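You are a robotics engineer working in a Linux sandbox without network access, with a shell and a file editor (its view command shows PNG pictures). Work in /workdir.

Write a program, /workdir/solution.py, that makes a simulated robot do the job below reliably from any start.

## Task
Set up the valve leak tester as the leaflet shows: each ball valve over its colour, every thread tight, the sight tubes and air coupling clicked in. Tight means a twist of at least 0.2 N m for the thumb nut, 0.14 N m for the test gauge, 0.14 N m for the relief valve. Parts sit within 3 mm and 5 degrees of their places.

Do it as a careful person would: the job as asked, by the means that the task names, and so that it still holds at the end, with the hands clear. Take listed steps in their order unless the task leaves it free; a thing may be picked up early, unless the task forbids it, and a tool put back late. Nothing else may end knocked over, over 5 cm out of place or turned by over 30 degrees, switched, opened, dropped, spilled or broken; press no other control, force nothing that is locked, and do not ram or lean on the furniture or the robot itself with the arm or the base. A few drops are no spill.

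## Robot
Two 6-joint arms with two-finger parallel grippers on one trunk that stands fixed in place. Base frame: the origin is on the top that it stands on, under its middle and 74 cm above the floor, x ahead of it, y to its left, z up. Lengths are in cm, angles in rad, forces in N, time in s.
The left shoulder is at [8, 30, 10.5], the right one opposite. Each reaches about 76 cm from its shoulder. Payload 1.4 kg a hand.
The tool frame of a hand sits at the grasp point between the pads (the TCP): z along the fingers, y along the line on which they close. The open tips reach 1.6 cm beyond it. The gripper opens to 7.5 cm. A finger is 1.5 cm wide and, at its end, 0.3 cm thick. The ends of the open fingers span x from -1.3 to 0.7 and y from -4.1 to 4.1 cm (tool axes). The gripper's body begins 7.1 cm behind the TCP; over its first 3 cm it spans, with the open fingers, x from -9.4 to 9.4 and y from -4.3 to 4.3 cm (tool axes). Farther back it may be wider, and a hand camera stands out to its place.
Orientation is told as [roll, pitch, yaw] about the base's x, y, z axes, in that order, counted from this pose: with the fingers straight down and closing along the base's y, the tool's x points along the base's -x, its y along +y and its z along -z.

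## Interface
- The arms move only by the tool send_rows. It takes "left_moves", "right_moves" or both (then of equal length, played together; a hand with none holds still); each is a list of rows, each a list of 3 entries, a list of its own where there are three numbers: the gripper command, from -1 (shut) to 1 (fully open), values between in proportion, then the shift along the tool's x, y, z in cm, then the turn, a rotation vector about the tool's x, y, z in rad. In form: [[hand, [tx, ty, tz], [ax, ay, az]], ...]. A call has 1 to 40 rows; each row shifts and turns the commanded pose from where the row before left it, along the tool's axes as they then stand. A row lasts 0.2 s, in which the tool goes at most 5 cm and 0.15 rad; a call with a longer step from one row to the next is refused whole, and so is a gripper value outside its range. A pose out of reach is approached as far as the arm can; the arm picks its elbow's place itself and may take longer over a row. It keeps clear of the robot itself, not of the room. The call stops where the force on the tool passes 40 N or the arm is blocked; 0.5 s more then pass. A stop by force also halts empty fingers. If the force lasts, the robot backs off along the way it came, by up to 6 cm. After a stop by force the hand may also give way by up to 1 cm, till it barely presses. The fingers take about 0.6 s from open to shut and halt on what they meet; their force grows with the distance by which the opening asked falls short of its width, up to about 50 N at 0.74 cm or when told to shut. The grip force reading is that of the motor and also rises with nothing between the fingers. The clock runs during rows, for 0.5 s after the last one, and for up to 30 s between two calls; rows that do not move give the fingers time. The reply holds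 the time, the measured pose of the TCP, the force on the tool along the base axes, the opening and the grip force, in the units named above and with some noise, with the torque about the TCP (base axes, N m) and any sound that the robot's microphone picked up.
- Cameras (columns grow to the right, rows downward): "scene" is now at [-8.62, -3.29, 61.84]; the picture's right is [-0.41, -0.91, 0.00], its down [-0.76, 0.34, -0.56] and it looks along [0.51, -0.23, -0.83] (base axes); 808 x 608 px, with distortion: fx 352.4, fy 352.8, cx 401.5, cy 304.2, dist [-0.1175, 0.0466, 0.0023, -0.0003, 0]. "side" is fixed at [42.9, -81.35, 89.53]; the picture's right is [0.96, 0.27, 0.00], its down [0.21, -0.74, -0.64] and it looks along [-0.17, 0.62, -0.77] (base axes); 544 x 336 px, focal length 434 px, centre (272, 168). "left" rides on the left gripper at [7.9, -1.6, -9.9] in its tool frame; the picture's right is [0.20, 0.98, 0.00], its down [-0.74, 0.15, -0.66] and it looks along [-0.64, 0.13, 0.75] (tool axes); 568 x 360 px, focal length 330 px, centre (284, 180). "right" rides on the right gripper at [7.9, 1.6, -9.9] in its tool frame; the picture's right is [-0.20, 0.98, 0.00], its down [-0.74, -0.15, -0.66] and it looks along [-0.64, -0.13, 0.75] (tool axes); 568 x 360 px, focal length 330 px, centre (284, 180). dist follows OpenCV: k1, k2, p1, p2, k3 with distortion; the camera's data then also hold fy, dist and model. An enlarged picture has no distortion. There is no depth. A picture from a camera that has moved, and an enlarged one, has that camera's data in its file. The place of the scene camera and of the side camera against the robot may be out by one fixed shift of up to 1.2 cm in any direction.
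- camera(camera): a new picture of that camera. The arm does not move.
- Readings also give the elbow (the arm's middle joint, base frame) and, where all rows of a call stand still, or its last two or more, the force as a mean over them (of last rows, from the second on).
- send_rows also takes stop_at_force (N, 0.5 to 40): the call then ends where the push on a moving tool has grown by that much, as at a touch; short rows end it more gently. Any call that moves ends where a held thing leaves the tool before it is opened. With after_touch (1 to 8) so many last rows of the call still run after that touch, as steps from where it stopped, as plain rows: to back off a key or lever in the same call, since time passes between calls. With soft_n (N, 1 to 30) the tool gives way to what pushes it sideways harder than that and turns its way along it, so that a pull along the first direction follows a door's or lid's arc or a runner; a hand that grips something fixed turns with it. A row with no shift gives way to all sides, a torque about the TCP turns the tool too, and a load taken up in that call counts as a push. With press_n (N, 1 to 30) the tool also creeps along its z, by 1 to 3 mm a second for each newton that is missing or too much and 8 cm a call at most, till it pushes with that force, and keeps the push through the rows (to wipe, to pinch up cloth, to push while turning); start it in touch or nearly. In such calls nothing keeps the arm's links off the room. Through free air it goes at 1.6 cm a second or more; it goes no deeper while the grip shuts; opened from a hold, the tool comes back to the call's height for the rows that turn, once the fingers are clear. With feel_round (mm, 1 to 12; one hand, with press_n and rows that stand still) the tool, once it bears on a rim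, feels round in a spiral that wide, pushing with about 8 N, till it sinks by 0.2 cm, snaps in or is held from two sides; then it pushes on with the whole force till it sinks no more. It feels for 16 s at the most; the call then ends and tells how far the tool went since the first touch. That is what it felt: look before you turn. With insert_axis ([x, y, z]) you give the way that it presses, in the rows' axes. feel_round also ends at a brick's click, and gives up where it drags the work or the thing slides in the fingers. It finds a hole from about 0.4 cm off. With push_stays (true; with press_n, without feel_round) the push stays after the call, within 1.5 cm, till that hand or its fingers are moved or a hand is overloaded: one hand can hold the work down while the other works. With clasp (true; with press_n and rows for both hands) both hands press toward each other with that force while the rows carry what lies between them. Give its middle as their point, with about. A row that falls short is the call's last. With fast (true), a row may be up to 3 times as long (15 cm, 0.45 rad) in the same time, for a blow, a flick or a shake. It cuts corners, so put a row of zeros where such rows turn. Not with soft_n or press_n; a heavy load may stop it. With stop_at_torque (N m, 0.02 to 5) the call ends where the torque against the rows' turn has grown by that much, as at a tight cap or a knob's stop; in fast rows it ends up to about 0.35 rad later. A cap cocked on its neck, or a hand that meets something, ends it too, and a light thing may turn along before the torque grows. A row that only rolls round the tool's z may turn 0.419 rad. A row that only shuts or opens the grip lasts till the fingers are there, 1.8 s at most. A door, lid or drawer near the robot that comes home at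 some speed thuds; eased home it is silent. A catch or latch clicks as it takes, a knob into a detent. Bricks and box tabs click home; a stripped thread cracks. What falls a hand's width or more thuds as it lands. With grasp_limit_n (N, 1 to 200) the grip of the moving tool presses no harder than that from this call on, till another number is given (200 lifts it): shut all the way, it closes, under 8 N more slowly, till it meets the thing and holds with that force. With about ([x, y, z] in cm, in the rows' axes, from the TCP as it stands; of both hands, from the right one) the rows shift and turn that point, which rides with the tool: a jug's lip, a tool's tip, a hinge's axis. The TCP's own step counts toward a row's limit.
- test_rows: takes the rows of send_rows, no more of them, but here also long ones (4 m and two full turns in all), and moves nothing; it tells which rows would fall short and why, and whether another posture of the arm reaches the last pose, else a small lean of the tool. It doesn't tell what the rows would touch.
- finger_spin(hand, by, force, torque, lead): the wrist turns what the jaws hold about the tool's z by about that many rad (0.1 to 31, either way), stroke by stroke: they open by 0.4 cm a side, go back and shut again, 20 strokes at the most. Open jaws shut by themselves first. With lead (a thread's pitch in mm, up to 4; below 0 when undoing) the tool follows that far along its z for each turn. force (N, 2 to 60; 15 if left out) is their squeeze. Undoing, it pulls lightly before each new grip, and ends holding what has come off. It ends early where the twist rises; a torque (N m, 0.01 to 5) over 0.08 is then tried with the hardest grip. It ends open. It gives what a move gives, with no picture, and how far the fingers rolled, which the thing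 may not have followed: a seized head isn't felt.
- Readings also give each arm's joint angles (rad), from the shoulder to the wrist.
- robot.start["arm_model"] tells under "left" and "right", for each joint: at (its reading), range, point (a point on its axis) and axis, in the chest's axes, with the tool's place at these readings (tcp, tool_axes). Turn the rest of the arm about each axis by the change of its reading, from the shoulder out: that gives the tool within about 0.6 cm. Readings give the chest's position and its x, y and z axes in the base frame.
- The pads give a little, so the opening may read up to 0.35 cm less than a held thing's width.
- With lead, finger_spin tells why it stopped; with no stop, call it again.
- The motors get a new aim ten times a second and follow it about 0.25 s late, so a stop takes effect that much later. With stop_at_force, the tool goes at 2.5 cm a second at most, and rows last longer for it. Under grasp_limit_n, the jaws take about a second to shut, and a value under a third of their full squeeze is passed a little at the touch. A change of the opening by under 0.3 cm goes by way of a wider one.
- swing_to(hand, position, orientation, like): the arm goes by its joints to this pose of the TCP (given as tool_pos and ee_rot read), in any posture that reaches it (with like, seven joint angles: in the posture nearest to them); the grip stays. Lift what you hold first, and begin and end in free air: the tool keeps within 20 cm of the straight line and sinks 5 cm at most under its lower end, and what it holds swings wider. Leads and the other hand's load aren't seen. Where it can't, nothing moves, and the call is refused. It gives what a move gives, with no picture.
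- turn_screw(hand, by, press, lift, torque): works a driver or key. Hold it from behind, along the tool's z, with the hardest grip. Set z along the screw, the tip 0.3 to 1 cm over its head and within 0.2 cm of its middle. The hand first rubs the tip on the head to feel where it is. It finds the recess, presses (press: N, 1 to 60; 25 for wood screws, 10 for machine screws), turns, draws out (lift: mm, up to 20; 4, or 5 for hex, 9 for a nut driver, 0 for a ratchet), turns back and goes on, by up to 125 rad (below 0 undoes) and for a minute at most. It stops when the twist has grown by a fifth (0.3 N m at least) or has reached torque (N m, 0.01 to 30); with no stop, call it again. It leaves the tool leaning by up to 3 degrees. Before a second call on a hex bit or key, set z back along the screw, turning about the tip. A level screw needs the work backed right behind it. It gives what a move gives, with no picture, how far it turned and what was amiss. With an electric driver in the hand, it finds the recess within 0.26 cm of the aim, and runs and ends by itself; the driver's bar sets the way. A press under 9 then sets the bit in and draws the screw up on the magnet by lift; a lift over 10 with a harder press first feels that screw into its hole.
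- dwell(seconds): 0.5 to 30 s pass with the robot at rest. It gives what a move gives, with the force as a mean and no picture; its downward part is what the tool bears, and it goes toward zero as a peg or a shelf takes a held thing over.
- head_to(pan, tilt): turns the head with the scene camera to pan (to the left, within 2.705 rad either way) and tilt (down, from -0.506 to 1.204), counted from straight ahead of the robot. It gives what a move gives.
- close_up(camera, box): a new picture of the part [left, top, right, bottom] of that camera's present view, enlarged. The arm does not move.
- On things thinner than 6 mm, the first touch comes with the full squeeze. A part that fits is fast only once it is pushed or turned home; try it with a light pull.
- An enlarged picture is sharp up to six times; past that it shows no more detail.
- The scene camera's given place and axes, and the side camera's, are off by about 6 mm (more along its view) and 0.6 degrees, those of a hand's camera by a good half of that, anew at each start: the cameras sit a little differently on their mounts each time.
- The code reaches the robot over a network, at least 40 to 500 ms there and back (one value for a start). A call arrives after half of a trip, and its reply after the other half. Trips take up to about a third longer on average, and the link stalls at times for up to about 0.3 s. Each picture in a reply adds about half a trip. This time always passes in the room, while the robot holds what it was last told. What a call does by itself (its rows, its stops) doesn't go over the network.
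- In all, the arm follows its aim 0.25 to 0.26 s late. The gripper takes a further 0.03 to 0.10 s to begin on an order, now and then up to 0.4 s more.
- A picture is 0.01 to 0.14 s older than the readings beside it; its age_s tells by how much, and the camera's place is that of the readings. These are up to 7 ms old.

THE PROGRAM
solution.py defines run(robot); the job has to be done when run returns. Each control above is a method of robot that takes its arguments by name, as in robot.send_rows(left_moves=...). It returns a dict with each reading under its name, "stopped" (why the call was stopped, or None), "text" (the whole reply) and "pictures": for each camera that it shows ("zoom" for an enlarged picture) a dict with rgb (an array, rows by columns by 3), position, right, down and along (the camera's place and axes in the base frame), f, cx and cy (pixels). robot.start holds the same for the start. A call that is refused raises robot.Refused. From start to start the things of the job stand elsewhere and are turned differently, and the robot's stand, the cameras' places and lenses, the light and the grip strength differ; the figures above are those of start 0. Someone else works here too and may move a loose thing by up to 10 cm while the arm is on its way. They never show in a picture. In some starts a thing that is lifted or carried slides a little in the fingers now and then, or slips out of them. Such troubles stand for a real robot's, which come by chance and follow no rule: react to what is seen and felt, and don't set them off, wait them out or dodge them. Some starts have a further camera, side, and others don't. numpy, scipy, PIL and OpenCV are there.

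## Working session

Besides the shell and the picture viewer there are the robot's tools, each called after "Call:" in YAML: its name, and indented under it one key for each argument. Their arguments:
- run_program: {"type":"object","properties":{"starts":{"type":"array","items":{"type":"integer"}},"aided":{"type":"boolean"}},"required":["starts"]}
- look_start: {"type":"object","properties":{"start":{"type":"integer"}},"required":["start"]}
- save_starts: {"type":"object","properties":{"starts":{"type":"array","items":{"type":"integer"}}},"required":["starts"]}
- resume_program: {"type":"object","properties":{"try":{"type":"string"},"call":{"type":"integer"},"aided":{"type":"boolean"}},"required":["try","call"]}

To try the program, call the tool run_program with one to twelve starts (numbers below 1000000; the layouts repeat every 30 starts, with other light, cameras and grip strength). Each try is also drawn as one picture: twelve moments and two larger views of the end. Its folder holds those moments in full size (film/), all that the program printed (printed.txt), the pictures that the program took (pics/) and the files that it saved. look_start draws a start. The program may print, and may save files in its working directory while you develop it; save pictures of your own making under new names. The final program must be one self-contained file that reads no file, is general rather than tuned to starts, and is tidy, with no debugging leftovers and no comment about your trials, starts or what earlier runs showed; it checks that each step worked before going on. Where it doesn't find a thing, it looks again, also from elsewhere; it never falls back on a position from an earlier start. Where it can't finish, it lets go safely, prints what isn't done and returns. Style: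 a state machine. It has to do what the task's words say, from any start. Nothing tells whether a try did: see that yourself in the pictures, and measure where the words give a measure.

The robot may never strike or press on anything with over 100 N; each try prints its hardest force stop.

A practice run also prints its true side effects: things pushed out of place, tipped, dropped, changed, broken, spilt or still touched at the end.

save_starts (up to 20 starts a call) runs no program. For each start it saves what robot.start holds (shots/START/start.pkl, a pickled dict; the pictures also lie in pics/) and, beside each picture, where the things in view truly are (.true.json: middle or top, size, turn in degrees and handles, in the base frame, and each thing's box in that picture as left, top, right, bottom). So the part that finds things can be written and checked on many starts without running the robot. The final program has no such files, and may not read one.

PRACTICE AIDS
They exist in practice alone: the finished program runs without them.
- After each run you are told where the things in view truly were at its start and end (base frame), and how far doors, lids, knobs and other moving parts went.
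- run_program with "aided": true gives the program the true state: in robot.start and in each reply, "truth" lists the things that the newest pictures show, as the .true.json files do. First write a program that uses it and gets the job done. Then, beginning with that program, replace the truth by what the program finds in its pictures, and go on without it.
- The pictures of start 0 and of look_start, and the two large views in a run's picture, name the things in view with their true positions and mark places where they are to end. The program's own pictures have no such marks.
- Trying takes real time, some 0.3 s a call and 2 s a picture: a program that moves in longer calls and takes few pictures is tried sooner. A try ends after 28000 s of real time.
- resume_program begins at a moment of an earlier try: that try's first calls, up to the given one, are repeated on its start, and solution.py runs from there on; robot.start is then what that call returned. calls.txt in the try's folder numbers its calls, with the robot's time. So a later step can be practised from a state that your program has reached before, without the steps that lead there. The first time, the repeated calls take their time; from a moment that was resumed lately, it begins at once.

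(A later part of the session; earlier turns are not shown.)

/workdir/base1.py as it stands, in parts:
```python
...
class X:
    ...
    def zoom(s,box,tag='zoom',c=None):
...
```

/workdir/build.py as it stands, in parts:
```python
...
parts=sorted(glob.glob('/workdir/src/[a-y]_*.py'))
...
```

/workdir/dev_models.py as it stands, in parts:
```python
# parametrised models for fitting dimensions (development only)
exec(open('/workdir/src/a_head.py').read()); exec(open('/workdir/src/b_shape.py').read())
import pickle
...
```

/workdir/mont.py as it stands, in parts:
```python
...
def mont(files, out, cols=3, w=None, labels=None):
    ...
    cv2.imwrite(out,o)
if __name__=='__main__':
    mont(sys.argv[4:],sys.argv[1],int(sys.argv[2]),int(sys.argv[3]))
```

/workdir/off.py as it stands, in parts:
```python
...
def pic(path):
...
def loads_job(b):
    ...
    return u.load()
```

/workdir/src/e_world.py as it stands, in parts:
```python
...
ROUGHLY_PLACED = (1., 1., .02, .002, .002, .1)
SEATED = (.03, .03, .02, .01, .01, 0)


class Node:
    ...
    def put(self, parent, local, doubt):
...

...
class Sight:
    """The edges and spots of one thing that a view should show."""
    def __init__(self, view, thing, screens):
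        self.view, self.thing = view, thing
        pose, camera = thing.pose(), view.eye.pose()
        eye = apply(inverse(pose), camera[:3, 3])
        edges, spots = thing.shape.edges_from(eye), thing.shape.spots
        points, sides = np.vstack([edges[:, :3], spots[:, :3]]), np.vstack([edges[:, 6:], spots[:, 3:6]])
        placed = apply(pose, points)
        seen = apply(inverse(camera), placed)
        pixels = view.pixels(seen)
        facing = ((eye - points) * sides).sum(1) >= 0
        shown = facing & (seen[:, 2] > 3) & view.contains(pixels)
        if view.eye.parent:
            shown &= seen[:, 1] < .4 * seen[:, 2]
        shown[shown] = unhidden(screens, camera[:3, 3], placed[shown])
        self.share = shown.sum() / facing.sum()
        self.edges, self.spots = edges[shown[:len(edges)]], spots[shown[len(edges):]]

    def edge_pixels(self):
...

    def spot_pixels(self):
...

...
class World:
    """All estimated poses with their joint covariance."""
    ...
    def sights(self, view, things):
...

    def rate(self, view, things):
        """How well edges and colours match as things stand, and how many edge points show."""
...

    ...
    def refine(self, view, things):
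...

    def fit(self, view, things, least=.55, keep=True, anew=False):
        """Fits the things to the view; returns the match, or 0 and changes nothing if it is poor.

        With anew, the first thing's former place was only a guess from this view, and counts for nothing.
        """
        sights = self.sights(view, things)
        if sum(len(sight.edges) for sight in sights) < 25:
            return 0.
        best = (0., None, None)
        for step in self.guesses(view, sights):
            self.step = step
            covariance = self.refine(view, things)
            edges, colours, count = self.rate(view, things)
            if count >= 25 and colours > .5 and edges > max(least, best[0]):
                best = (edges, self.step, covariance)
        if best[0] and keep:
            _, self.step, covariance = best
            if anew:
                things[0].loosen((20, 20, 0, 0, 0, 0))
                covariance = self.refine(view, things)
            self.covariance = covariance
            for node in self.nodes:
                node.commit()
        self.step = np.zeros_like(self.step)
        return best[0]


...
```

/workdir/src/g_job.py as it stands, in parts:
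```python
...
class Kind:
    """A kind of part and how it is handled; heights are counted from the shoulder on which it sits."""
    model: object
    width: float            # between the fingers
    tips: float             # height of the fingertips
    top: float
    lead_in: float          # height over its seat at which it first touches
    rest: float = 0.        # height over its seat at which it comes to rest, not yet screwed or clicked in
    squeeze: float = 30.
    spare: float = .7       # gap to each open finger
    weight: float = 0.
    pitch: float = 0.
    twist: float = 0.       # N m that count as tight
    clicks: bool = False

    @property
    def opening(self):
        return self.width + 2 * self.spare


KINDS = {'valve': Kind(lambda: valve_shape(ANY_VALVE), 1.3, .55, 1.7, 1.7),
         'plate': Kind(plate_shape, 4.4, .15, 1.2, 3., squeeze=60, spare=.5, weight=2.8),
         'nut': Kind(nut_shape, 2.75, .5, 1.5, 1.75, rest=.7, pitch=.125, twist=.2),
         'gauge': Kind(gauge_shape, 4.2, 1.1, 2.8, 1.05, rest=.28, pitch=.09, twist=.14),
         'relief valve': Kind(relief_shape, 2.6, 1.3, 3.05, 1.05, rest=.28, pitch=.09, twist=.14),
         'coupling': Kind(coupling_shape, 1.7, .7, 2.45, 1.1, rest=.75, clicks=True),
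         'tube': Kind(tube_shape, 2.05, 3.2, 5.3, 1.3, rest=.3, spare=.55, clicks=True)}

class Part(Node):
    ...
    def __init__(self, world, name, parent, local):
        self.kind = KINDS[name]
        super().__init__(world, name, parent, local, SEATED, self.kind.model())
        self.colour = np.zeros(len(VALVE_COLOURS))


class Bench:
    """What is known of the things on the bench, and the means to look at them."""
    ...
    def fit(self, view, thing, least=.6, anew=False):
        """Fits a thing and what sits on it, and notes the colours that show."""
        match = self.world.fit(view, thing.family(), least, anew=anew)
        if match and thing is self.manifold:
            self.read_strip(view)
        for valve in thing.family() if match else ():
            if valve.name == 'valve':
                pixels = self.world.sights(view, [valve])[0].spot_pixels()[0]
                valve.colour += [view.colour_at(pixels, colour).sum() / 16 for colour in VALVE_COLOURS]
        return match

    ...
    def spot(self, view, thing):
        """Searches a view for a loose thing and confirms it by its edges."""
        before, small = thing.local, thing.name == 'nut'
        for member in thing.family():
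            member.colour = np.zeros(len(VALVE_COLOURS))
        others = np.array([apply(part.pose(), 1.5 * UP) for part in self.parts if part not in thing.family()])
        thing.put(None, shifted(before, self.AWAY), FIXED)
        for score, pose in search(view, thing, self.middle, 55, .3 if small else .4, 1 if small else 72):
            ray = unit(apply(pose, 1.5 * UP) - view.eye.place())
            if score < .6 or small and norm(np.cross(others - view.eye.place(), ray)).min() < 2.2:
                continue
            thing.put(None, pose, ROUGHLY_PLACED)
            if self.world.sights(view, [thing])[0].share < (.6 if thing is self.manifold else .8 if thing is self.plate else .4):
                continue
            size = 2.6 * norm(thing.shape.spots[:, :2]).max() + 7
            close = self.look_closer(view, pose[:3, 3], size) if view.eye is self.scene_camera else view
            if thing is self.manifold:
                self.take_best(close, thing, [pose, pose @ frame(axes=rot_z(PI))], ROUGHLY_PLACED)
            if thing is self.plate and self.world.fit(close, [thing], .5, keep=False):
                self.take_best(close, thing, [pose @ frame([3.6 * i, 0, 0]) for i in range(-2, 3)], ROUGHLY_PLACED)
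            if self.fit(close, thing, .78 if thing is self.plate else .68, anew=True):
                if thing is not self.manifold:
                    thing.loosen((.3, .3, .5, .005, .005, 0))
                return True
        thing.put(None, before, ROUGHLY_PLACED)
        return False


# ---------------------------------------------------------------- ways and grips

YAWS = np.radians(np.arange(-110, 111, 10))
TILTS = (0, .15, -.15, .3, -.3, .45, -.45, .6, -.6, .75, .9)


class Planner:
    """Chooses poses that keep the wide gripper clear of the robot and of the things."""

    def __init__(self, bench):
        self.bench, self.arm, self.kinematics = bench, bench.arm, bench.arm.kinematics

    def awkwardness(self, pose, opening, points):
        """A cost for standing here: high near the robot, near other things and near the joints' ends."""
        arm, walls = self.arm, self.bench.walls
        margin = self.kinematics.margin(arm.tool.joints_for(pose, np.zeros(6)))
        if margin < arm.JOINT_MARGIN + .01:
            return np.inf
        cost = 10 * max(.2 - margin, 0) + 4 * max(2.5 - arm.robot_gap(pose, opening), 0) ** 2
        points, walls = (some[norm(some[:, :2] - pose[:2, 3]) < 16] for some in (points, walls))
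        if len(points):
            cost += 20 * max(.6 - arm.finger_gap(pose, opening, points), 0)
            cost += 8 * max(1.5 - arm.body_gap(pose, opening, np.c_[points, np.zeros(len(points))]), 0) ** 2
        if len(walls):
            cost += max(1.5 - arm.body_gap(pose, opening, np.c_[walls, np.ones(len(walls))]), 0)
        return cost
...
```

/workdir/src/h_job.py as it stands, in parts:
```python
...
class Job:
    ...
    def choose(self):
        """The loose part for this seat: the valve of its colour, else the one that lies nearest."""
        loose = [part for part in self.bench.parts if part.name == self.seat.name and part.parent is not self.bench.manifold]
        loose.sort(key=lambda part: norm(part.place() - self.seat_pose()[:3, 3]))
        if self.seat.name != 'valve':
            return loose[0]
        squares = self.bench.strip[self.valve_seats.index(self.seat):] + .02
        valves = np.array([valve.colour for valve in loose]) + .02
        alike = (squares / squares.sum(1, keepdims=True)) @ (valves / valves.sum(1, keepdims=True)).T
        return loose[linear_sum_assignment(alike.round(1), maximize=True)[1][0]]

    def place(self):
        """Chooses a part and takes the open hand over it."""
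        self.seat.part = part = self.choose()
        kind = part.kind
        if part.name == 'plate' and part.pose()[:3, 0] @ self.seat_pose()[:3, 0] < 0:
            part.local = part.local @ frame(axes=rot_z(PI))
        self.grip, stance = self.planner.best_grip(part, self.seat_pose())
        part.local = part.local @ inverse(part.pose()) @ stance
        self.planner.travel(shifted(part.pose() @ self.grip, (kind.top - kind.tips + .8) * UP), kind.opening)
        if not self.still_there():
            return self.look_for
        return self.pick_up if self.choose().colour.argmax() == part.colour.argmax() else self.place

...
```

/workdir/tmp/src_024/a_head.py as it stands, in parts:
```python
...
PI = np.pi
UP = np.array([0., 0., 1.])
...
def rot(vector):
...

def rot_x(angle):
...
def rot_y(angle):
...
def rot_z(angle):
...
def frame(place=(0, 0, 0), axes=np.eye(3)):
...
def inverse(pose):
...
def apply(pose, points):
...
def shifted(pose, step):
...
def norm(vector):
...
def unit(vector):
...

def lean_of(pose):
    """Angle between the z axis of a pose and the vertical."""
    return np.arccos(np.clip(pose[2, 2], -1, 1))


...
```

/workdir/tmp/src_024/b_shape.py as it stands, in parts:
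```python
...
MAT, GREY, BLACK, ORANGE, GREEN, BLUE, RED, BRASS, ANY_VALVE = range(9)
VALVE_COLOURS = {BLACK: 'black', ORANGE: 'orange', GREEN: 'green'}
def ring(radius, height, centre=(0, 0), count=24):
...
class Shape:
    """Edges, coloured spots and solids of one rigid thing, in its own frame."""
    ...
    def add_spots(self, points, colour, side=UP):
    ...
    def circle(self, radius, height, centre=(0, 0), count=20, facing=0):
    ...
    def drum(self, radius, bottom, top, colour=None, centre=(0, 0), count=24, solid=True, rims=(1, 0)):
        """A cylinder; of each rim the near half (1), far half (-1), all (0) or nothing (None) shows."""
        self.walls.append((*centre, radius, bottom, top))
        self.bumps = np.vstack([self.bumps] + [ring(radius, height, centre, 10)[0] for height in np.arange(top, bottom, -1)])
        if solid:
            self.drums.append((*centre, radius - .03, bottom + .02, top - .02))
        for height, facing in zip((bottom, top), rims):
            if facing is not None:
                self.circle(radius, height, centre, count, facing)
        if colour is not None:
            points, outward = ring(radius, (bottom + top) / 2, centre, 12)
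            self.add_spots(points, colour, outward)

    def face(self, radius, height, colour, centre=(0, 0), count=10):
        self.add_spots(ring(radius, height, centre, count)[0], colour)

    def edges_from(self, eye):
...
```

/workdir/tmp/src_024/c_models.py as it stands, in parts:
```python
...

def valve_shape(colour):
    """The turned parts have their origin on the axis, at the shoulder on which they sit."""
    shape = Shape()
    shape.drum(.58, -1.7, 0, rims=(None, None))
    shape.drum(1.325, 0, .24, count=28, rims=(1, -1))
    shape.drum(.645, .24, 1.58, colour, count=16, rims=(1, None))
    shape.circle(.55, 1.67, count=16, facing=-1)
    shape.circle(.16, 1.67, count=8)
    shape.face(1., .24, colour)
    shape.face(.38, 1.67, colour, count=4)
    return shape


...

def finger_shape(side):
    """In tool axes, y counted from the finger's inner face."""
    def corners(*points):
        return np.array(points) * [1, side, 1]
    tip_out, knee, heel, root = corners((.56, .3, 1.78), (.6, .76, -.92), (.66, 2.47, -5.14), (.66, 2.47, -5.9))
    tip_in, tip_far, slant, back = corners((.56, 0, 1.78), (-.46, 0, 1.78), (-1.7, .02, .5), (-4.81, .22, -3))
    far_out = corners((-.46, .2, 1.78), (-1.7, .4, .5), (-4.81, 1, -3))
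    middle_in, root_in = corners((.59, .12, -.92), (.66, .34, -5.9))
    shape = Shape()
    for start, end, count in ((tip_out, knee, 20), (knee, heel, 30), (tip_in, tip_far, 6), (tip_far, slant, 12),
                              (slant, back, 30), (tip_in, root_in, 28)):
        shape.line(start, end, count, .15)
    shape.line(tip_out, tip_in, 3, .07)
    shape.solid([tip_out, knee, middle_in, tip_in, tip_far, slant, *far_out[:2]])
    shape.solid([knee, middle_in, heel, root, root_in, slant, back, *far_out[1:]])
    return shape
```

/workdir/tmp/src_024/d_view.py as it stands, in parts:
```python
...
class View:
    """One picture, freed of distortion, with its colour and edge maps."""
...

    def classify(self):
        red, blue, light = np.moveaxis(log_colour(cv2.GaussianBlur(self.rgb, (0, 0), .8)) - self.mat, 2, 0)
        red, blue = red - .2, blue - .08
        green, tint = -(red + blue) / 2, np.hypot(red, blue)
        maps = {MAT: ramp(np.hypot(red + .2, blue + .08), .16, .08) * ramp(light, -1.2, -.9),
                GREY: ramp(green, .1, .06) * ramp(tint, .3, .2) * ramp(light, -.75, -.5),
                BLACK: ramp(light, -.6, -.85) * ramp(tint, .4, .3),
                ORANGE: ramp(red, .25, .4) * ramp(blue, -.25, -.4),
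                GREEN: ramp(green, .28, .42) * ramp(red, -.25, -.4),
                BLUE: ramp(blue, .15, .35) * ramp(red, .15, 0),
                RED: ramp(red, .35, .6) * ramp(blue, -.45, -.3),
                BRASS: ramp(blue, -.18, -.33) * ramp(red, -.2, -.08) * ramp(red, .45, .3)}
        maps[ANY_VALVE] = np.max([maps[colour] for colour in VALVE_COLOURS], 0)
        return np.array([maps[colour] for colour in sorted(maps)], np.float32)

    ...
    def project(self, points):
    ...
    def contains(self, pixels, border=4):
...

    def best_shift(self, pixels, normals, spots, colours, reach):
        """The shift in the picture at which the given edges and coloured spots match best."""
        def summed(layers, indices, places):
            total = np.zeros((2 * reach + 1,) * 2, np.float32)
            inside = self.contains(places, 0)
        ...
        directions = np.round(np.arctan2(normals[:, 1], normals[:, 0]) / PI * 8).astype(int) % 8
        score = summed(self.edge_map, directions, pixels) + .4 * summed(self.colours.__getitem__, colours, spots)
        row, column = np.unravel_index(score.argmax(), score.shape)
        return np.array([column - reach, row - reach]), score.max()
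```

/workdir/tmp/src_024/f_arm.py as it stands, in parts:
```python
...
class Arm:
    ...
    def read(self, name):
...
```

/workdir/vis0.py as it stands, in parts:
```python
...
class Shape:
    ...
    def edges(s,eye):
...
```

View /workdir/tmp/m.png

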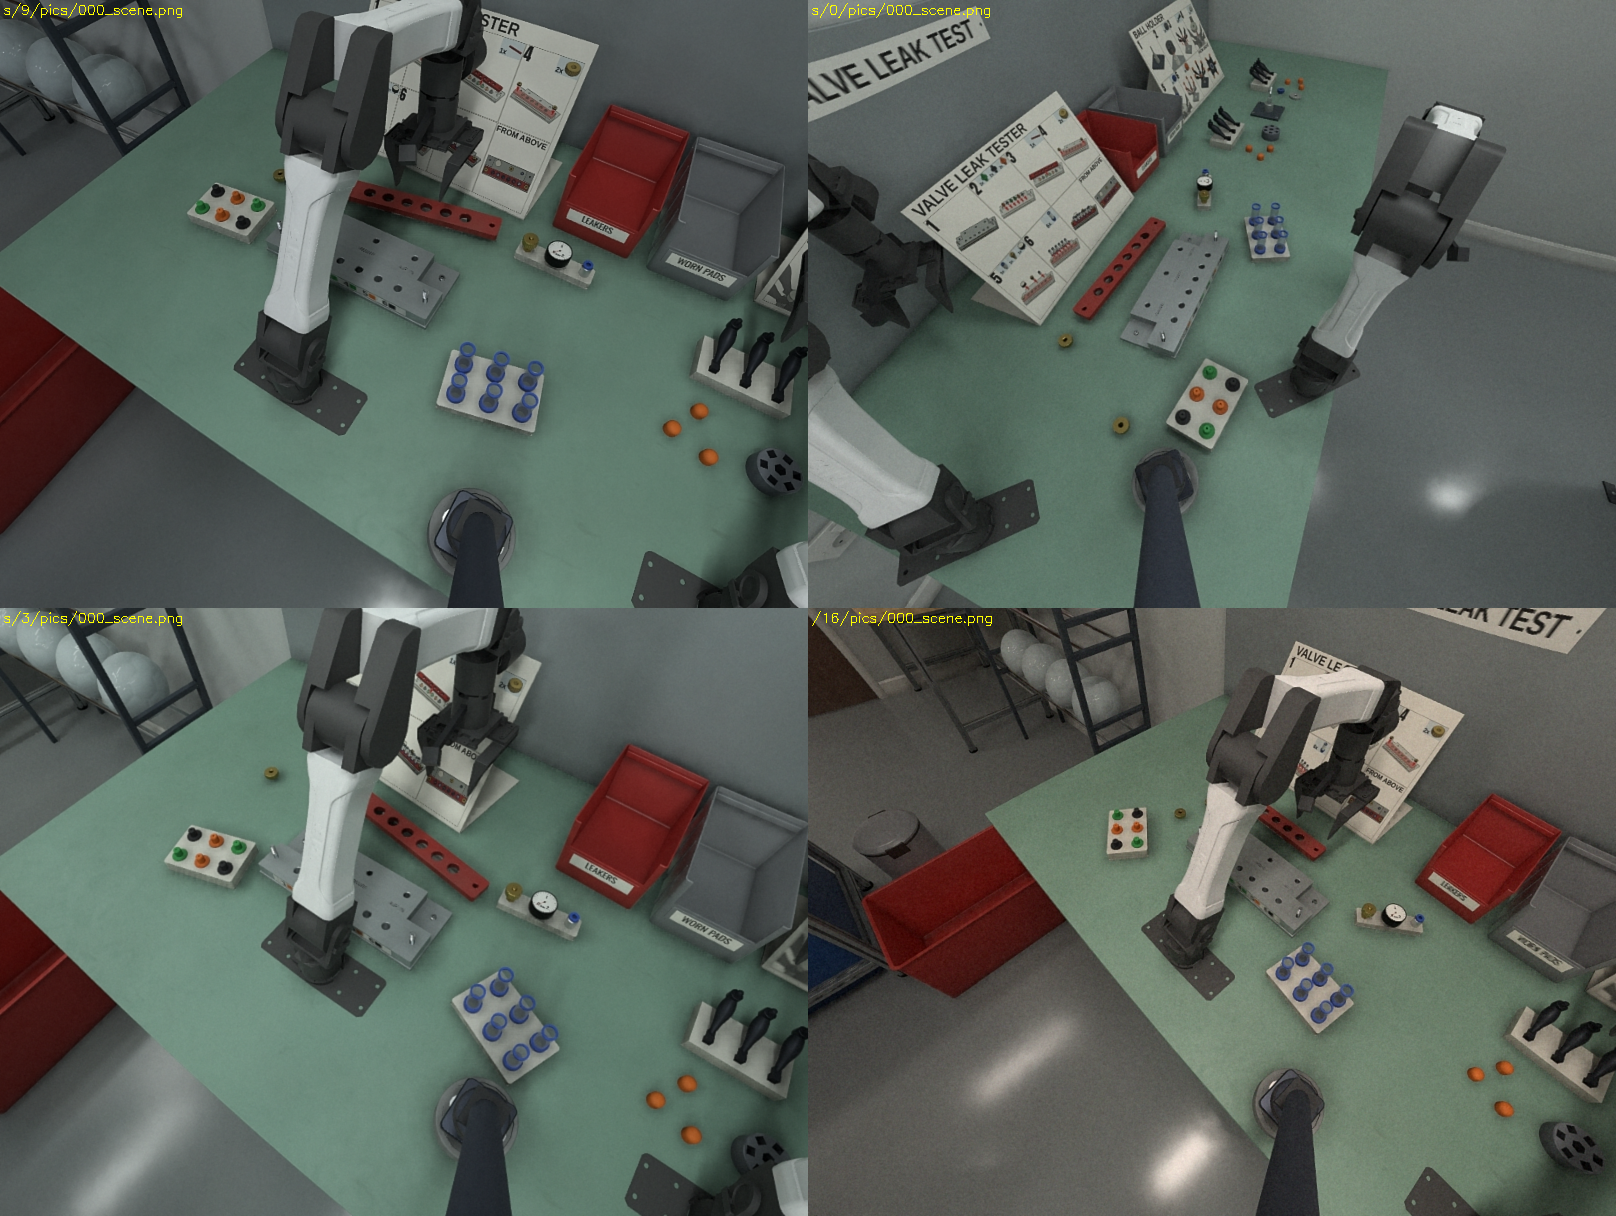

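```bash
cd /workdir && cp -r src tmp/src_025 && python3 - <<'E'
import re
p='src/b_shape.py'; s=open(p).read()
s=s.replace('''        """A cylinder; of each rim the near half (1), far half (-1), all (0) or nothing (None) shows."""''',
'''        """A cylinder; from above, of each rim the near half (1), far half (-1), all (0) or nothing (None) shows."""''')
s=s.replace('''    def face(self, radius, height, colour, centre=(0, 0), count=10):
        self.add_spots(ring(radius, height, centre, count)[0], colour)
''','''    def face(self, radius, height, colour, side=UP, count=10):
        self.add_spots(ring(radius, height, count=count)[0], colour, side)
''')
open(p,'w').write(s)
p='src/c_models.py'; s=open(p).read()
a=s.index('def valve_shape'); b=s.index('def finger_shape')
s=s[:a]+'''def valve_shape():
    """The turned parts have their origin on the axis, at the shoulder on which they sit."""
    shape = Shape()
    shape.circle(.41, -1.7, count=14, facing=1)
    shape.drum(.59, -1.36, 0, ANY_VALVE, rims=(None, None))
    shape.drum(1.325, 0, .24, count=28, rims=(1, -1))
    shape.drum(.645, .24, 1.58, ANY_VALVE, count=16, rims=(1, None))
    shape.circle(.55, 1.67, count=16, facing=-1)
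    shape.circle(.16, 1.67, count=8)
    shape.face(1., 0, ANY_VALVE, -UP)
    shape.face(1., .24, ANY_VALVE)
    shape.face(.38, 1.67, ANY_VALVE, count=4)
    return shape


def nut_shape():
    shape = Shape()
    shape.circle(.41, 0, count=16)
    shape.drum(.77, 0, .6, count=20, rims=(0, None))
    shape.drum(1.4, .63, 1.5, BRASS, count=32, rims=(1, None))
    shape.circle(1.38, 1.5, count=32, facing=-1)
    shape.circle(.41, 1.5, count=16)
    shape.face(1.05, .6, BRASS, -UP)
    shape.face(.88, 1.5, BRASS, count=12)
    return shape


def threaded_foot():
    shape = Shape()
    shape.drum(.47, -1.05, 0, BRASS, count=12, rims=(1, None))
    shape.drum(.75, 0, .78, BRASS, count=12, rims=(None, None))
    return shape


def gauge_shape():
    shape = threaded_foot()
    shape.drum(2.09, .85, 2.8, BLACK, count=40, rims=(1, None))
    shape.circle(2.06, 2.8, count=40, facing=-1)
    shape.circle(1.9, 2.8, count=40)
    shape.face(1.5, .85, BLACK, -UP)
    shape.face(1.1, 2.8, GREY)
    return shape


def relief_shape():
    shape = threaded_foot()
    shape.drum(.66, .78, 1.57, rims=(None, None))
    shape.drum(1.28, 1.57, 2.7, BRASS, count=32)
    shape.drum(.385, 2.7, 3.02, count=12)
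    shape.face(1., 1.57, BRASS, -UP)
    shape.face(.85, 2.7, BRASS, count=12)
    return shape


def coupling_shape():
    shape = Shape()
    shape.drum(.44, -1.05, 0, count=12, rims=(1, None))
    shape.drum(.85, 0, 2.07, count=20)
    shape.drum(.8, 2.12, 2.43, BLUE, count=20, rims=(None, 0))
    shape.circle(.385, 2.43, count=12)
    shape.face(.58, 2.43, BLUE)
    return shape


def tube_shape():
    shape = Shape()
    shape.drum(.95, -.95, 0, BLUE, count=20, rims=(1, None))
    shape.drum(1.275, 0, .85, BLUE, count=28, rims=(1, -1))
    shape.drum(1.03, 4.98, 5.28, count=28, solid=False, rims=(1, -1))
    shape.circle(.78, 5.28, count=24, facing=1)
    shape.circle(.78, 4.98, count=24, facing=-1)
    shape.face(.9, 5.2, BLUE, count=12)
    shape.face(.9, 5.05, BLUE, -UP, count=12)
    shape.bumps = np.vstack([shape.bumps] + [ring(1., height, count=10)[0] for height in (2, 3, 4)])
    return shape


'''+s[b:]
open(p,'w').write(s)
p='src/e_world.py'; s=open(p).read()
s=s.replace('''        points, sides = np.vstack([edges[:, :3], spots[:, :3]]), np.vstack([edges[:, 6:], spots[:, 3:6]])
''','''        points = np.vstack([edges[:, :3], spots[:, :3]])
        sides = np.vstack([edges[:, 6:] * np.sign(eye[2] - edges[:, 2:3]), spots[:, 3:6]])
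''')
open(p,'w').write(s)
p='src/g_job.py'; s=open(p).read()
s=s.replace("Kind(lambda: valve_shape(ANY_VALVE),","Kind(valve_shape,")
open(p,'w').write(s)
E
ls runs/025_start12/pics | head -20; ls runs/025_start12/pics | wc -l; cat runs/025_start12/pics/$(ls runs/025_start12/pics | grep zoom.json | tail -1); python3 - <<'E'
from mont import mont
import os
fs=[f'/workdir/runs/025_start{s}/d4_{y}.png' for s in (0,1,2,3,4,6,9,12,17,19,20,25) for y in (-1.2,)]
mont([f for f in fs if os.path.exists(f)],'/workdir/tmp/m.png',4,420)
E
```

```text
000_left.json
000_left.png
000_right.json
000_right.png
000_scene.json
000_scene.png
000_side.json
000_side.png
001_scene.json
001_scene.png
002_zoom.json
002_zoom.png
003_zoom.json
003_zoom.png
004_zoom.json
004_zoom.png
006_zoom.json
006_zoom.png
007_zoom.json
007_zoom.png
262
{"position": [-8.67, 4.78, 62.61], "right": [0.5465, -0.8375, 0.0], "down": [-0.6495, -0.4238, -0.6313], "along": [0.5287, 0.345, -0.7755], "f": 2071.5, "cx": 492.2, "cy": 342.3, "age_s": 0.034}
```

View /workdir/tmp/m.png

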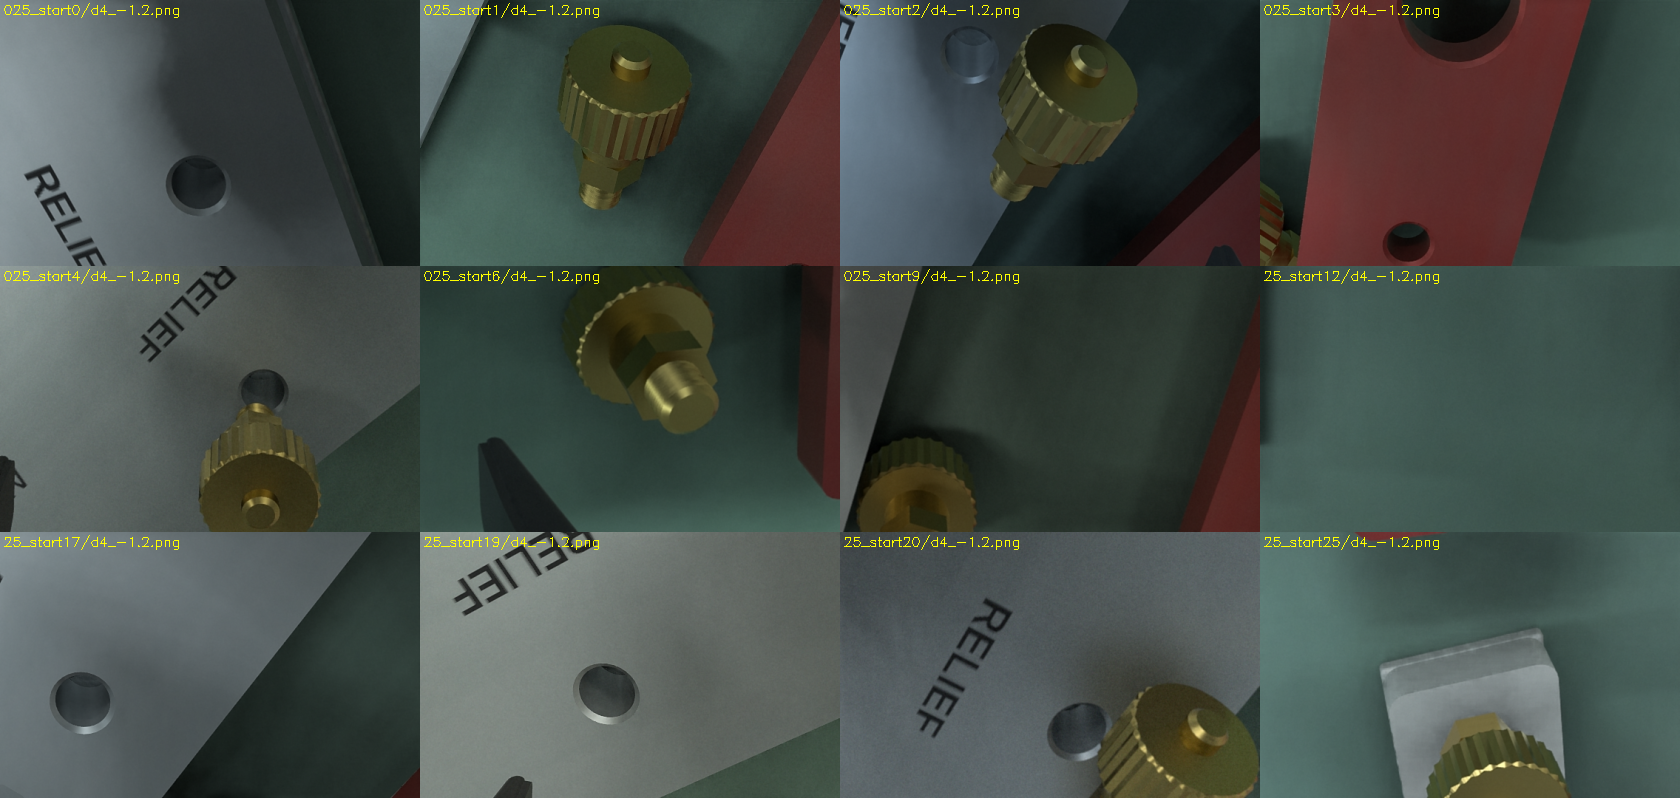

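```bash
cd /workdir && python3 - <<'E'
p='src/a_head.py'; s=open(p).read()
s=s.replace('''def lean_of(pose):''','''def tipped_to(axis):
    """The least turn that takes the vertical to this axis."""
    return rot(unit(np.cross(UP, axis) + [1e-9, 0, 0]) * np.arccos(np.clip(axis[2], -1, 1)))


def lean_of(pose):''')
open(p,'w').write(s)

p='src/d_view.py'; s=open(p).read()
s=s.replace('''    def classify(self):''','''    def shrunk(self, place, fineness):
        """This view with no more than so many pixels to the cm at a place."""
        scale = min(fineness * apply(inverse(self.eye.pose()), place)[2] / self.focal, 1)
        rgb = cv2.resize(self.rgb, None, fx=scale, fy=scale, interpolation=cv2.INTER_AREA)
        cx, cy = (self.centre + .5) * scale
        return View({'rgb': rgb, 'f': self.focal * scale, 'cx': cx, 'cy': cy}, self.mat, self.eye)

    def classify(self):''')
s=s.replace('''    def best_shift(self, pixels, normals, spots, colours, reach):''','''    def best_shift(self, pixels, normals, spots, colours, reach, colour_weight=.4):''')
s=s.replace('''        score = summed(self.edge_map, directions, pixels) + .4 * summed(self.colours.__getitem__, colours, spots)
''','''        score = summed(self.edge_map, directions, pixels)
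        score += colour_weight * summed(self.colours.__getitem__, colours, spots)
''')
open(p,'w').write(s)

p='src/e_world.py'; s=open(p).read()
s=s.replace('''SEATED = (.03, .03, .02, .01, .01, 0)
''','''SEATED = (.03, .03, .02, .01, .01, 0)
FALLEN = (1.5, 1.5, 1., .2, .2, .2)
''')
s+='''

def attitudes(thing, place):
    """All the ways in which a thing may have come to lie round a place."""
    if thing.name == 'plate':
        return [frame(place + rise * UP, rot_z(yaw) @ rot_y(pitch) @ rot_x(roll)) for yaw, pitch, roll, rise
                in product(np.arange(36) * PI / 36, (-.14, 0, .14), (-.5, 0, .5), (-1, 1.5))]
    heights, yaws = np.linspace(-1, 1, 400), np.arange(400) * PI * (3 - np.sqrt(5))
    axes = np.c_[np.sqrt(1 - heights ** 2) * np.cos(yaws), np.sqrt(1 - heights ** 2) * np.sin(yaws), heights]
    return [frame(place - axis * thing.shape.spots[:, 2].mean(), tipped_to(axis)) for axis in axes]


def likely_poses(view, thing, place, reach, count=10):
    """The attitudes, each slid to its best place, in which a thing looks most like what is at a place."""
    camera, found = view.eye.pose(), []
    fineness = view.focal / apply(inverse(camera), place)[2]
    for pose in attitudes(thing, place):
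        thing.local = pose
        sight = Sight(view, thing, [(thing.shape, inverse(pose))])
        if len(sight.edges) > 25:
            shift, score = view.best_shift(*sight.edge_pixels(), *sight.spot_pixels(), int(reach * fineness), .7)
            found.append((score, shifted(pose, camera[:3, :2] @ shift / fineness)))
    poses = []
    for _, pose in sorted(found, key=lambda pair: -pair[0]):
        if len(poses) < count and all(norm(pose[:3, 2] - other[:3, 2]) + norm(pose[:3, 3] - other[:3, 3]) / 8 > .35
                                      for other in poses):
            poses.append(pose)
    return poses
'''
s=s.replace('''    def fit(self, view, things, least=.55, keep=True, anew=False):''','''    def polished(self, views, thing, pose):
        """Where a fallen thing's edges lead from this pose, in ever finer views, and how well it then matches."""
        thing.put(None, pose, FALLEN)
        for view in views:
            self.refine(view, [thing])
        edges, colours, count = self.rate(views[-1], [thing])
        seen = inverse(views[-1].eye.pose()) @ thing.pose()
        self.step = np.zeros_like(self.step)
        return (count >= 25) * edges * min(.55 + .6 * colours, 1), views[-1].eye.pose() @ seen

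    def fit(self, view, things, least=.55, keep=True, anew=False):''')
open(p,'w').write(s)

p='src/g_job.py'; s=open(p).read()
s=s.replace('''    model: object
    width: float ''','''    model: object
    colour: int
    width: float ''')
for a,b in (("valve_shape, 1.3","valve_shape, ANY_VALVE, 1.3"),("plate_shape, 4.4","plate_shape, RED, 4.4"),("nut_shape, 2.75","nut_shape, BRASS, 2.75"),
            ("gauge_shape, 4.2","gauge_shape, BLACK, 4.2"),("relief_shape, 2.6","relief_shape, BRASS, 2.6"),("coupling_shape, 1.7","coupling_shape, BLUE, 1.7"),("tube_shape, 2.05","tube_shape, BLUE, 2.05")):
    assert a in s; s=s.replace(a,b)
s=s.replace('''        self.colour = np.zeros(len(VALVE_COLOURS))


class Bench:''','''        self.votes = np.zeros(len(VALVE_COLOURS))

    @property
    def colour(self):
        return list(VALVE_COLOURS)[self.votes.argmax()] if self.name == 'valve' else self.kind.colour


class Room:
    """What the hand has to keep clear of, as things stand: points on all things, and the solids to lie on."""

    def __init__(self, bench, skip=None):
        things = [(node.shape, node.pose()) for node in bench.world.nodes
                  if node.shape and node.parent is not bench.arm.tool and node is not skip]
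        self.points = np.vstack([apply(pose, shape.bumps) for shape, pose in things])
        self.planes = np.array([planes @ inverse(pose) for shape, pose in things for planes in shape.blocks])

    def ground_gap(self, points):
        gaps = np.einsum('spk,nk->nsp', self.planes[..., :3], points) + self.planes[..., 3]
        return np.minimum(gaps.max(2).min(1), points[:, 2])

    def ground_under(self, points):
        ground = points * [1, 1, 0]
        for height in np.arange(.25, 4.5, .5):
            ground[self.ground_gap(points * [1, 1, 0] + height * UP) < 0, 2] = height + .25
        return ground


class Bench:''')
s=s.replace("valve.colour +=","valve.votes +=").replace("member.colour =","member.votes =")
s=s.replace('''        thing.put(None, before, ROUGHLY_PLACED)
        return False
''','''        thing.put(None, before, ROUGHLY_PLACED)
        return False

    def clues(self, view, part, near, cell=.3, count=100):
        """Places where a patch of the part's colour shows that no other thing accounts for, the likeliest first."""
        patches = view.colours[part.colour].copy()
        for other in self.parts:
            seen = apply(inverse(view.eye.pose()) @ other.pose(), other.shape.bumps)
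            if other is not part and other.colour == part.colour and seen[:, 2].min() > 3:
                hull = cv2.convexHull(view.pixels(seen).astype(np.int32))
                cv2.polylines(cv2.fillConvexPoly(patches, hull, 0), [hull], True, 0, 5)
        cells = Room(self, part).ground_under(near + np.mgrid[-count:count, -count:count, 0:1].reshape(3, -1).T * cell) + UP
        pixels = view.project(cells).astype(np.float32)
        shown = cv2.remap(patches, *pixels.T.reshape(2, 2 * count, -1), cv2.INTER_LINEAR).ravel()
        shown[shown > 0] *= self.shown(view, cells[shown > 0])
        size = min(norm(part.shape.bumps[:, :2]).max(), 4) / cell
        fine, wide = (cv2.GaussianBlur(shown.reshape(2 * count, -1), (0, 0), share * size) for share in (.6, 1.8))
        strength = (fine - 1.5 * wide).clip(0)
        peaks = (strength == cv2.dilate(strength, np.ones((int(2 * size) + 1,) * 2))) & (strength > .025)
        return sorted(((value ** .5 / (12 + norm((place - near)[:2])), place) for value, place in zip(strength[peaks], cells[peaks.ravel()])
                if norm(self.walls[:, :2] - place[:2]).min(initial=9) > 1.5), key=lambda pair: -pair[0])

    def recognise(self, view, part, place):
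        """Tries a fallen part in all attitudes at a place of an enlarged view; returns the best match and pose."""
        long = part.name == 'plate'
        views = [view.shrunk(place, fineness) for fineness in ((5, 10, 20) if long else (9, 17, 30))]
        found = [self.world.polished(views, part, pose) for pose in likely_poses(views[0], part, place, 10 if long else 2.2)]
        return max(found, key=lambda pair: pair[0], default=(0, None))
''')
open(p,'w').write(s)
p='src/h_job.py'; s=open(p).read()
s=s.replace("valve.colour for valve","valve.votes for valve").replace("self.choose().colour.argmax() == part.colour.argmax()","self.choose().colour == part.colour")
open(p,'w').write(s)
E
cat > t14.py <<'E'
from mont import mont
exec(open('off.py').read())
World.fit=_fit; View.__init__=_view
def fresh(job):
    for q in job.bench.parts:
        q.shape=q.kind.model()
        if 'colour' in q.__dict__: q.votes=q.__dict__.pop('colour')
    return job
ZC={}
def zoom_for(s,i,yaw):
    if s not in ZC:
        ZC[s]={hash(cv2.imread(f).tobytes()):f for f in glob.glob(f'/workdir/runs/025_start{s}/pics/*zoom.png')}
    return pic(ZC[s][hash(cv2.imread(f'/workdir/runs/025_start{s}/d{i}_{yaw}.png').tobytes())])
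def load(s,i,k):
    d=pickle.load(open(f'/workdir/runs/025_start{s}/drop_{i}.pkl','rb')); p,jb=d['views'][k]; job=fresh(loads_job(jb)); b=job.bench; part=b.parts[d['index']]
    cam='scene' if k>1 else b.arm.hand; eye=b.scene_camera if k>1 else b.arm.camera
    return d,job,b,part,View(p,b.mats.get(cam,b.mats['scene']),eye)
def overlay(b,view,part,size=9,px=300):
    z=view.rgb[:,:,::-1]; c=view.project(apply(part.pose(),part.shape.bumps.mean(0))); k=px/(size*view.focal/apply(inverse(view.eye.pose()),part.place())[2])
    M=np.array([[k,0,px/2-k*c[0]],[0,k,px/2-k*c[1]]]); o=cv2.warpAffine(z,M,(px,px),flags=cv2.INTER_CUBIC)
    o=np.clip(o*1.4,0,255).astype(np.uint8)
    for p in b.world.sights(view,[part])[0].edge_pixels()[0]: cv2.circle(o,tuple(np.round((M@[*p,1])*16).astype(int)),14,(0,255,255),-1,cv2.LINE_AA,4)
    return o
STARTS=(0,1,2,3,4,6,9,12,17,19,20,25)
if __name__=='__main__':
  ims=[];lab=[]
  for i in map(int,sys.argv[1].split(',')):
    for s in STARTS:
        if not os.path.exists(f'/workdir/runs/025_start{s}/drop_{i}.pkl'): continue
        for k in (0,1,2):
            d,job,b,part,view=load(s,i,k); t0=time.process_time()
            cl=b.clues(view,part,d['at']); t1=time.process_time(); t=d['truth']
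            txt=f"{s} {i} {k} truth {t and (t['centre'],t['tilt'])} clues "+' '.join(f'{v*100:.1f}@{p[0]:.0f},{p[1]:.0f}' for v,p in cl[:4])
            if cl:
                place=cl[0][1]
                if t: place=min((p for v,p in cl),key=lambda p:norm(p[:2]-t['centre'][:2]))
                z=View(zoom_for(s,i,(1.2,-1.2)[k]) if k<2 else d['views'][3][0],view.mat,view.eye)
                depth=apply(inverse(view.eye.pose()),place)[2]
                if not z.contains(z.project(place),1.9*z.focal/depth): z=view
                m,pose=b.recognise(z,part,place)
                if m:
                    part.put(None,pose,FALLEN); ims.append(overlay(b,z,part,36 if part.name=='plate' else 8,280)); lab.append(f'{s}/{i}/{k} {m:.2f} {np.degrees(lean_of(pose)):.0f}/{t and t["tilt"]} {"" if z is not view else "raw"}')
                    txt+=f' => {m:.2f} tilt {np.degrees(lean_of(pose)):.0f} at {np.round(apply(pose,part.shape.bumps.mean(0)),1)}'
            print(txt,f'{t1-t0:.1f}s {time.process_time()-t1:.1f}s',flush=True)
  mont(ims,f'/workdir/tmp/m{sys.argv[1]}.png',6,None,lab)
E
(python3 t14.py 0 > tmp/o0.txt 2>&1 &  python3 t14.py 5 > tmp/o5.txt 2>&1; wait); cat tmp/o0.txt
```

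```text
0 0 0 truth ([24.8, -10.8, 4.5], 0) clues 5.3@25,-10 => 0.78 tilt 1 at [ 24.7 -10.9   4.9] 0.2s 5.6s
0 0 1 truth ([24.8, -10.8, 4.5], 0) clues 5.5@25,-11 => 0.79 tilt 178 at [ 24.7 -10.8   4.6] 0.1s 2.9s
0 0 2 truth ([24.8, -10.8, 4.5], 0) clues 2.0@24,-11 0.1s 1.6s
1 0 0 truth ([25.4, 43.6, 3.9], 54) clues 5.1@25,44 => 0.86 tilt 53 at [25.  43.7  4.2] 0.1s 3.9s
1 0 1 truth ([25.4, 43.6, 3.9], 54) clues 5.6@25,44 => 0.80 tilt 54 at [24.9 43.8  4.2] 0.1s 4.8s
1 0 2 truth ([25.4, 43.6, 3.9], 54) clues 2.3@25,42 0.1s 1.3s
2 0 0 truth ([25.4, 60.0, 2.3], 0) clues 3.8@25,60 => 0.84 tilt 0 at [25.2 60.3  2.9] 0.0s 3.3s
2 0 1 truth ([25.4, 60.0, 2.3], 0) clues 3.8@25,60 => 0.86 tilt 1 at [25.1 60.2  2.9] 0.1s 1.6s
2 0 2 truth ([25.4, 60.0, 2.3], 0) clues  0.1s 0.0s
3 0 0 truth ([15.0, 44.9, 4.0], 62) clues 5.2@16,45 => 0.80 tilt 63 at [16.1 44.6  4.2] 0.1s 2.8s
3 0 1 truth ([15.0, 44.9, 4.0], 62) clues 5.0@16,45 0.7@10,56 => 0.80 tilt 62 at [16.1 44.6  4.2] 0.1s 2.2s
3 0 2 truth ([15.0, 44.9, 4.0], 62) clues  0.1s 0.0s
4 0 0 truth ([18.0, 47.9, 4.0], 0) clues 3.8@19,48 => 0.85 tilt 178 at [18.9 52.1  2.5] 0.1s 3.7s
4 0 1 truth ([18.0, 47.9, 4.0], 0) clues 4.2@22,48 => 0.82 tilt 178 at [19.6 47.9  4. ] 0.1s 2.4s
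4 0 2 truth ([18.0, 47.9, 4.0], 0) clues  0.1s 0.0s
6 0 0 truth ([11.4, -11.7, 3.2], 38) clues 5.4@11,-12 => 0.84 tilt 37 at [ 11.  -12.3   3.4] 0.1s 4.0s
6 0 1 truth ([11.4, -11.7, 3.2], 38) clues 5.3@11,-12 => 0.80 tilt 38 at [ 10.9 -12.3   3.5] 0.1s 2.3s
6 0 2 truth ([11.4, -11.7, 3.2], 38) clues  0.1s 0.0s
9 0 0 truth ([25.0, 42.8, 3.8], 48) clues 5.3@23,43 => 0.86 tilt 48 at [22.2 43.   3.7] 0.1s 2.3s
9 0 1 truth ([25.0, 42.8, 3.8], 48) clues 5.4@22,43 => 0.76 tilt 48 at [22.3 42.9  4. ] 0.1s 2.6s
9 0 2 truth ([25.0, 42.8, 3.8], 48) clues  0.1s 0.0s
12 0 0 truth ([32.6, 50.6, 1.2], 63) clues 3.8@32,51 => 0.76 tilt 63 at [31.8 50.7  1.3] 0.1s 4.5s
12 0 1 truth ([32.6, 50.6, 1.2], 63) clues 3.8@32,51 => 0.82 tilt 63 at [31.7 50.7  1.4] 0.2s 2.3s
12 0 2 truth ([32.6, 50.6, 1.2], 63) clues  0.1s 0.0s
17 0 0 truth ([21.7, 56.5, 1.7], 0) clues 5.5@21,57 => 0.81 tilt 177 at [21.  56.9  2. ] 0.1s 3.4s
17 0 1 truth ([21.7, 56.5, 1.7], 0) clues 5.9@21,57 => 0.84 tilt 0 at [20.8 56.6  2.2] 0.1s 1.8s
17 0 2 truth ([21.7, 56.5, 1.7], 0) clues  0.1s 0.0s
19 0 0 truth ([14.6, 45.0, 4.5], 0) clues 4.8@12,45 2.4@10,47 => 0.93 tilt 1 at [12.8 45.1  4.9] 0.1s 3.3s
19 0 1 truth ([14.6, 45.0, 4.5], 0) clues 5.3@13,45 => 0.85 tilt 1 at [12.8 45.1  4.9] 0.1s 4.7s
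19 0 2 truth ([14.6, 45.0, 4.5], 0) clues  0.1s 0.0s
20 0 0 truth ([25.5, 54.0, 1.7], 0) clues 3.7@25,54 => 0.81 tilt 1 at [25.3 53.8  2.2] 0.1s 3.7s
20 0 1 truth ([25.5, 54.0, 1.7], 0) clues 3.8@26,54 => 0.82 tilt 0 at [25.2 53.8  2.1] 0.1s 2.6s
20 0 2 truth ([25.5, 54.0, 1.7], 0) clues  0.1s 0.0s
25 0 0 truth ([26.9, 36.8, 4.1], 119) clues 4.0@27,37 => 0.87 tilt 119 at [26.7 37.3  4. ] 0.1s 3.1s
25 0 1 truth ([26.9, 36.8, 4.1], 119) clues 3.9@27,37 => 0.94 tilt 119 at [26.7 37.3  4.1] 0.1s 2.1s
25 0 2 truth ([26.9, 36.8, 4.1], 119) clues 3.6@26,37 => 0.87 tilt 118 at [26.6 37.1  4.2] 0.1s 1.6s
```

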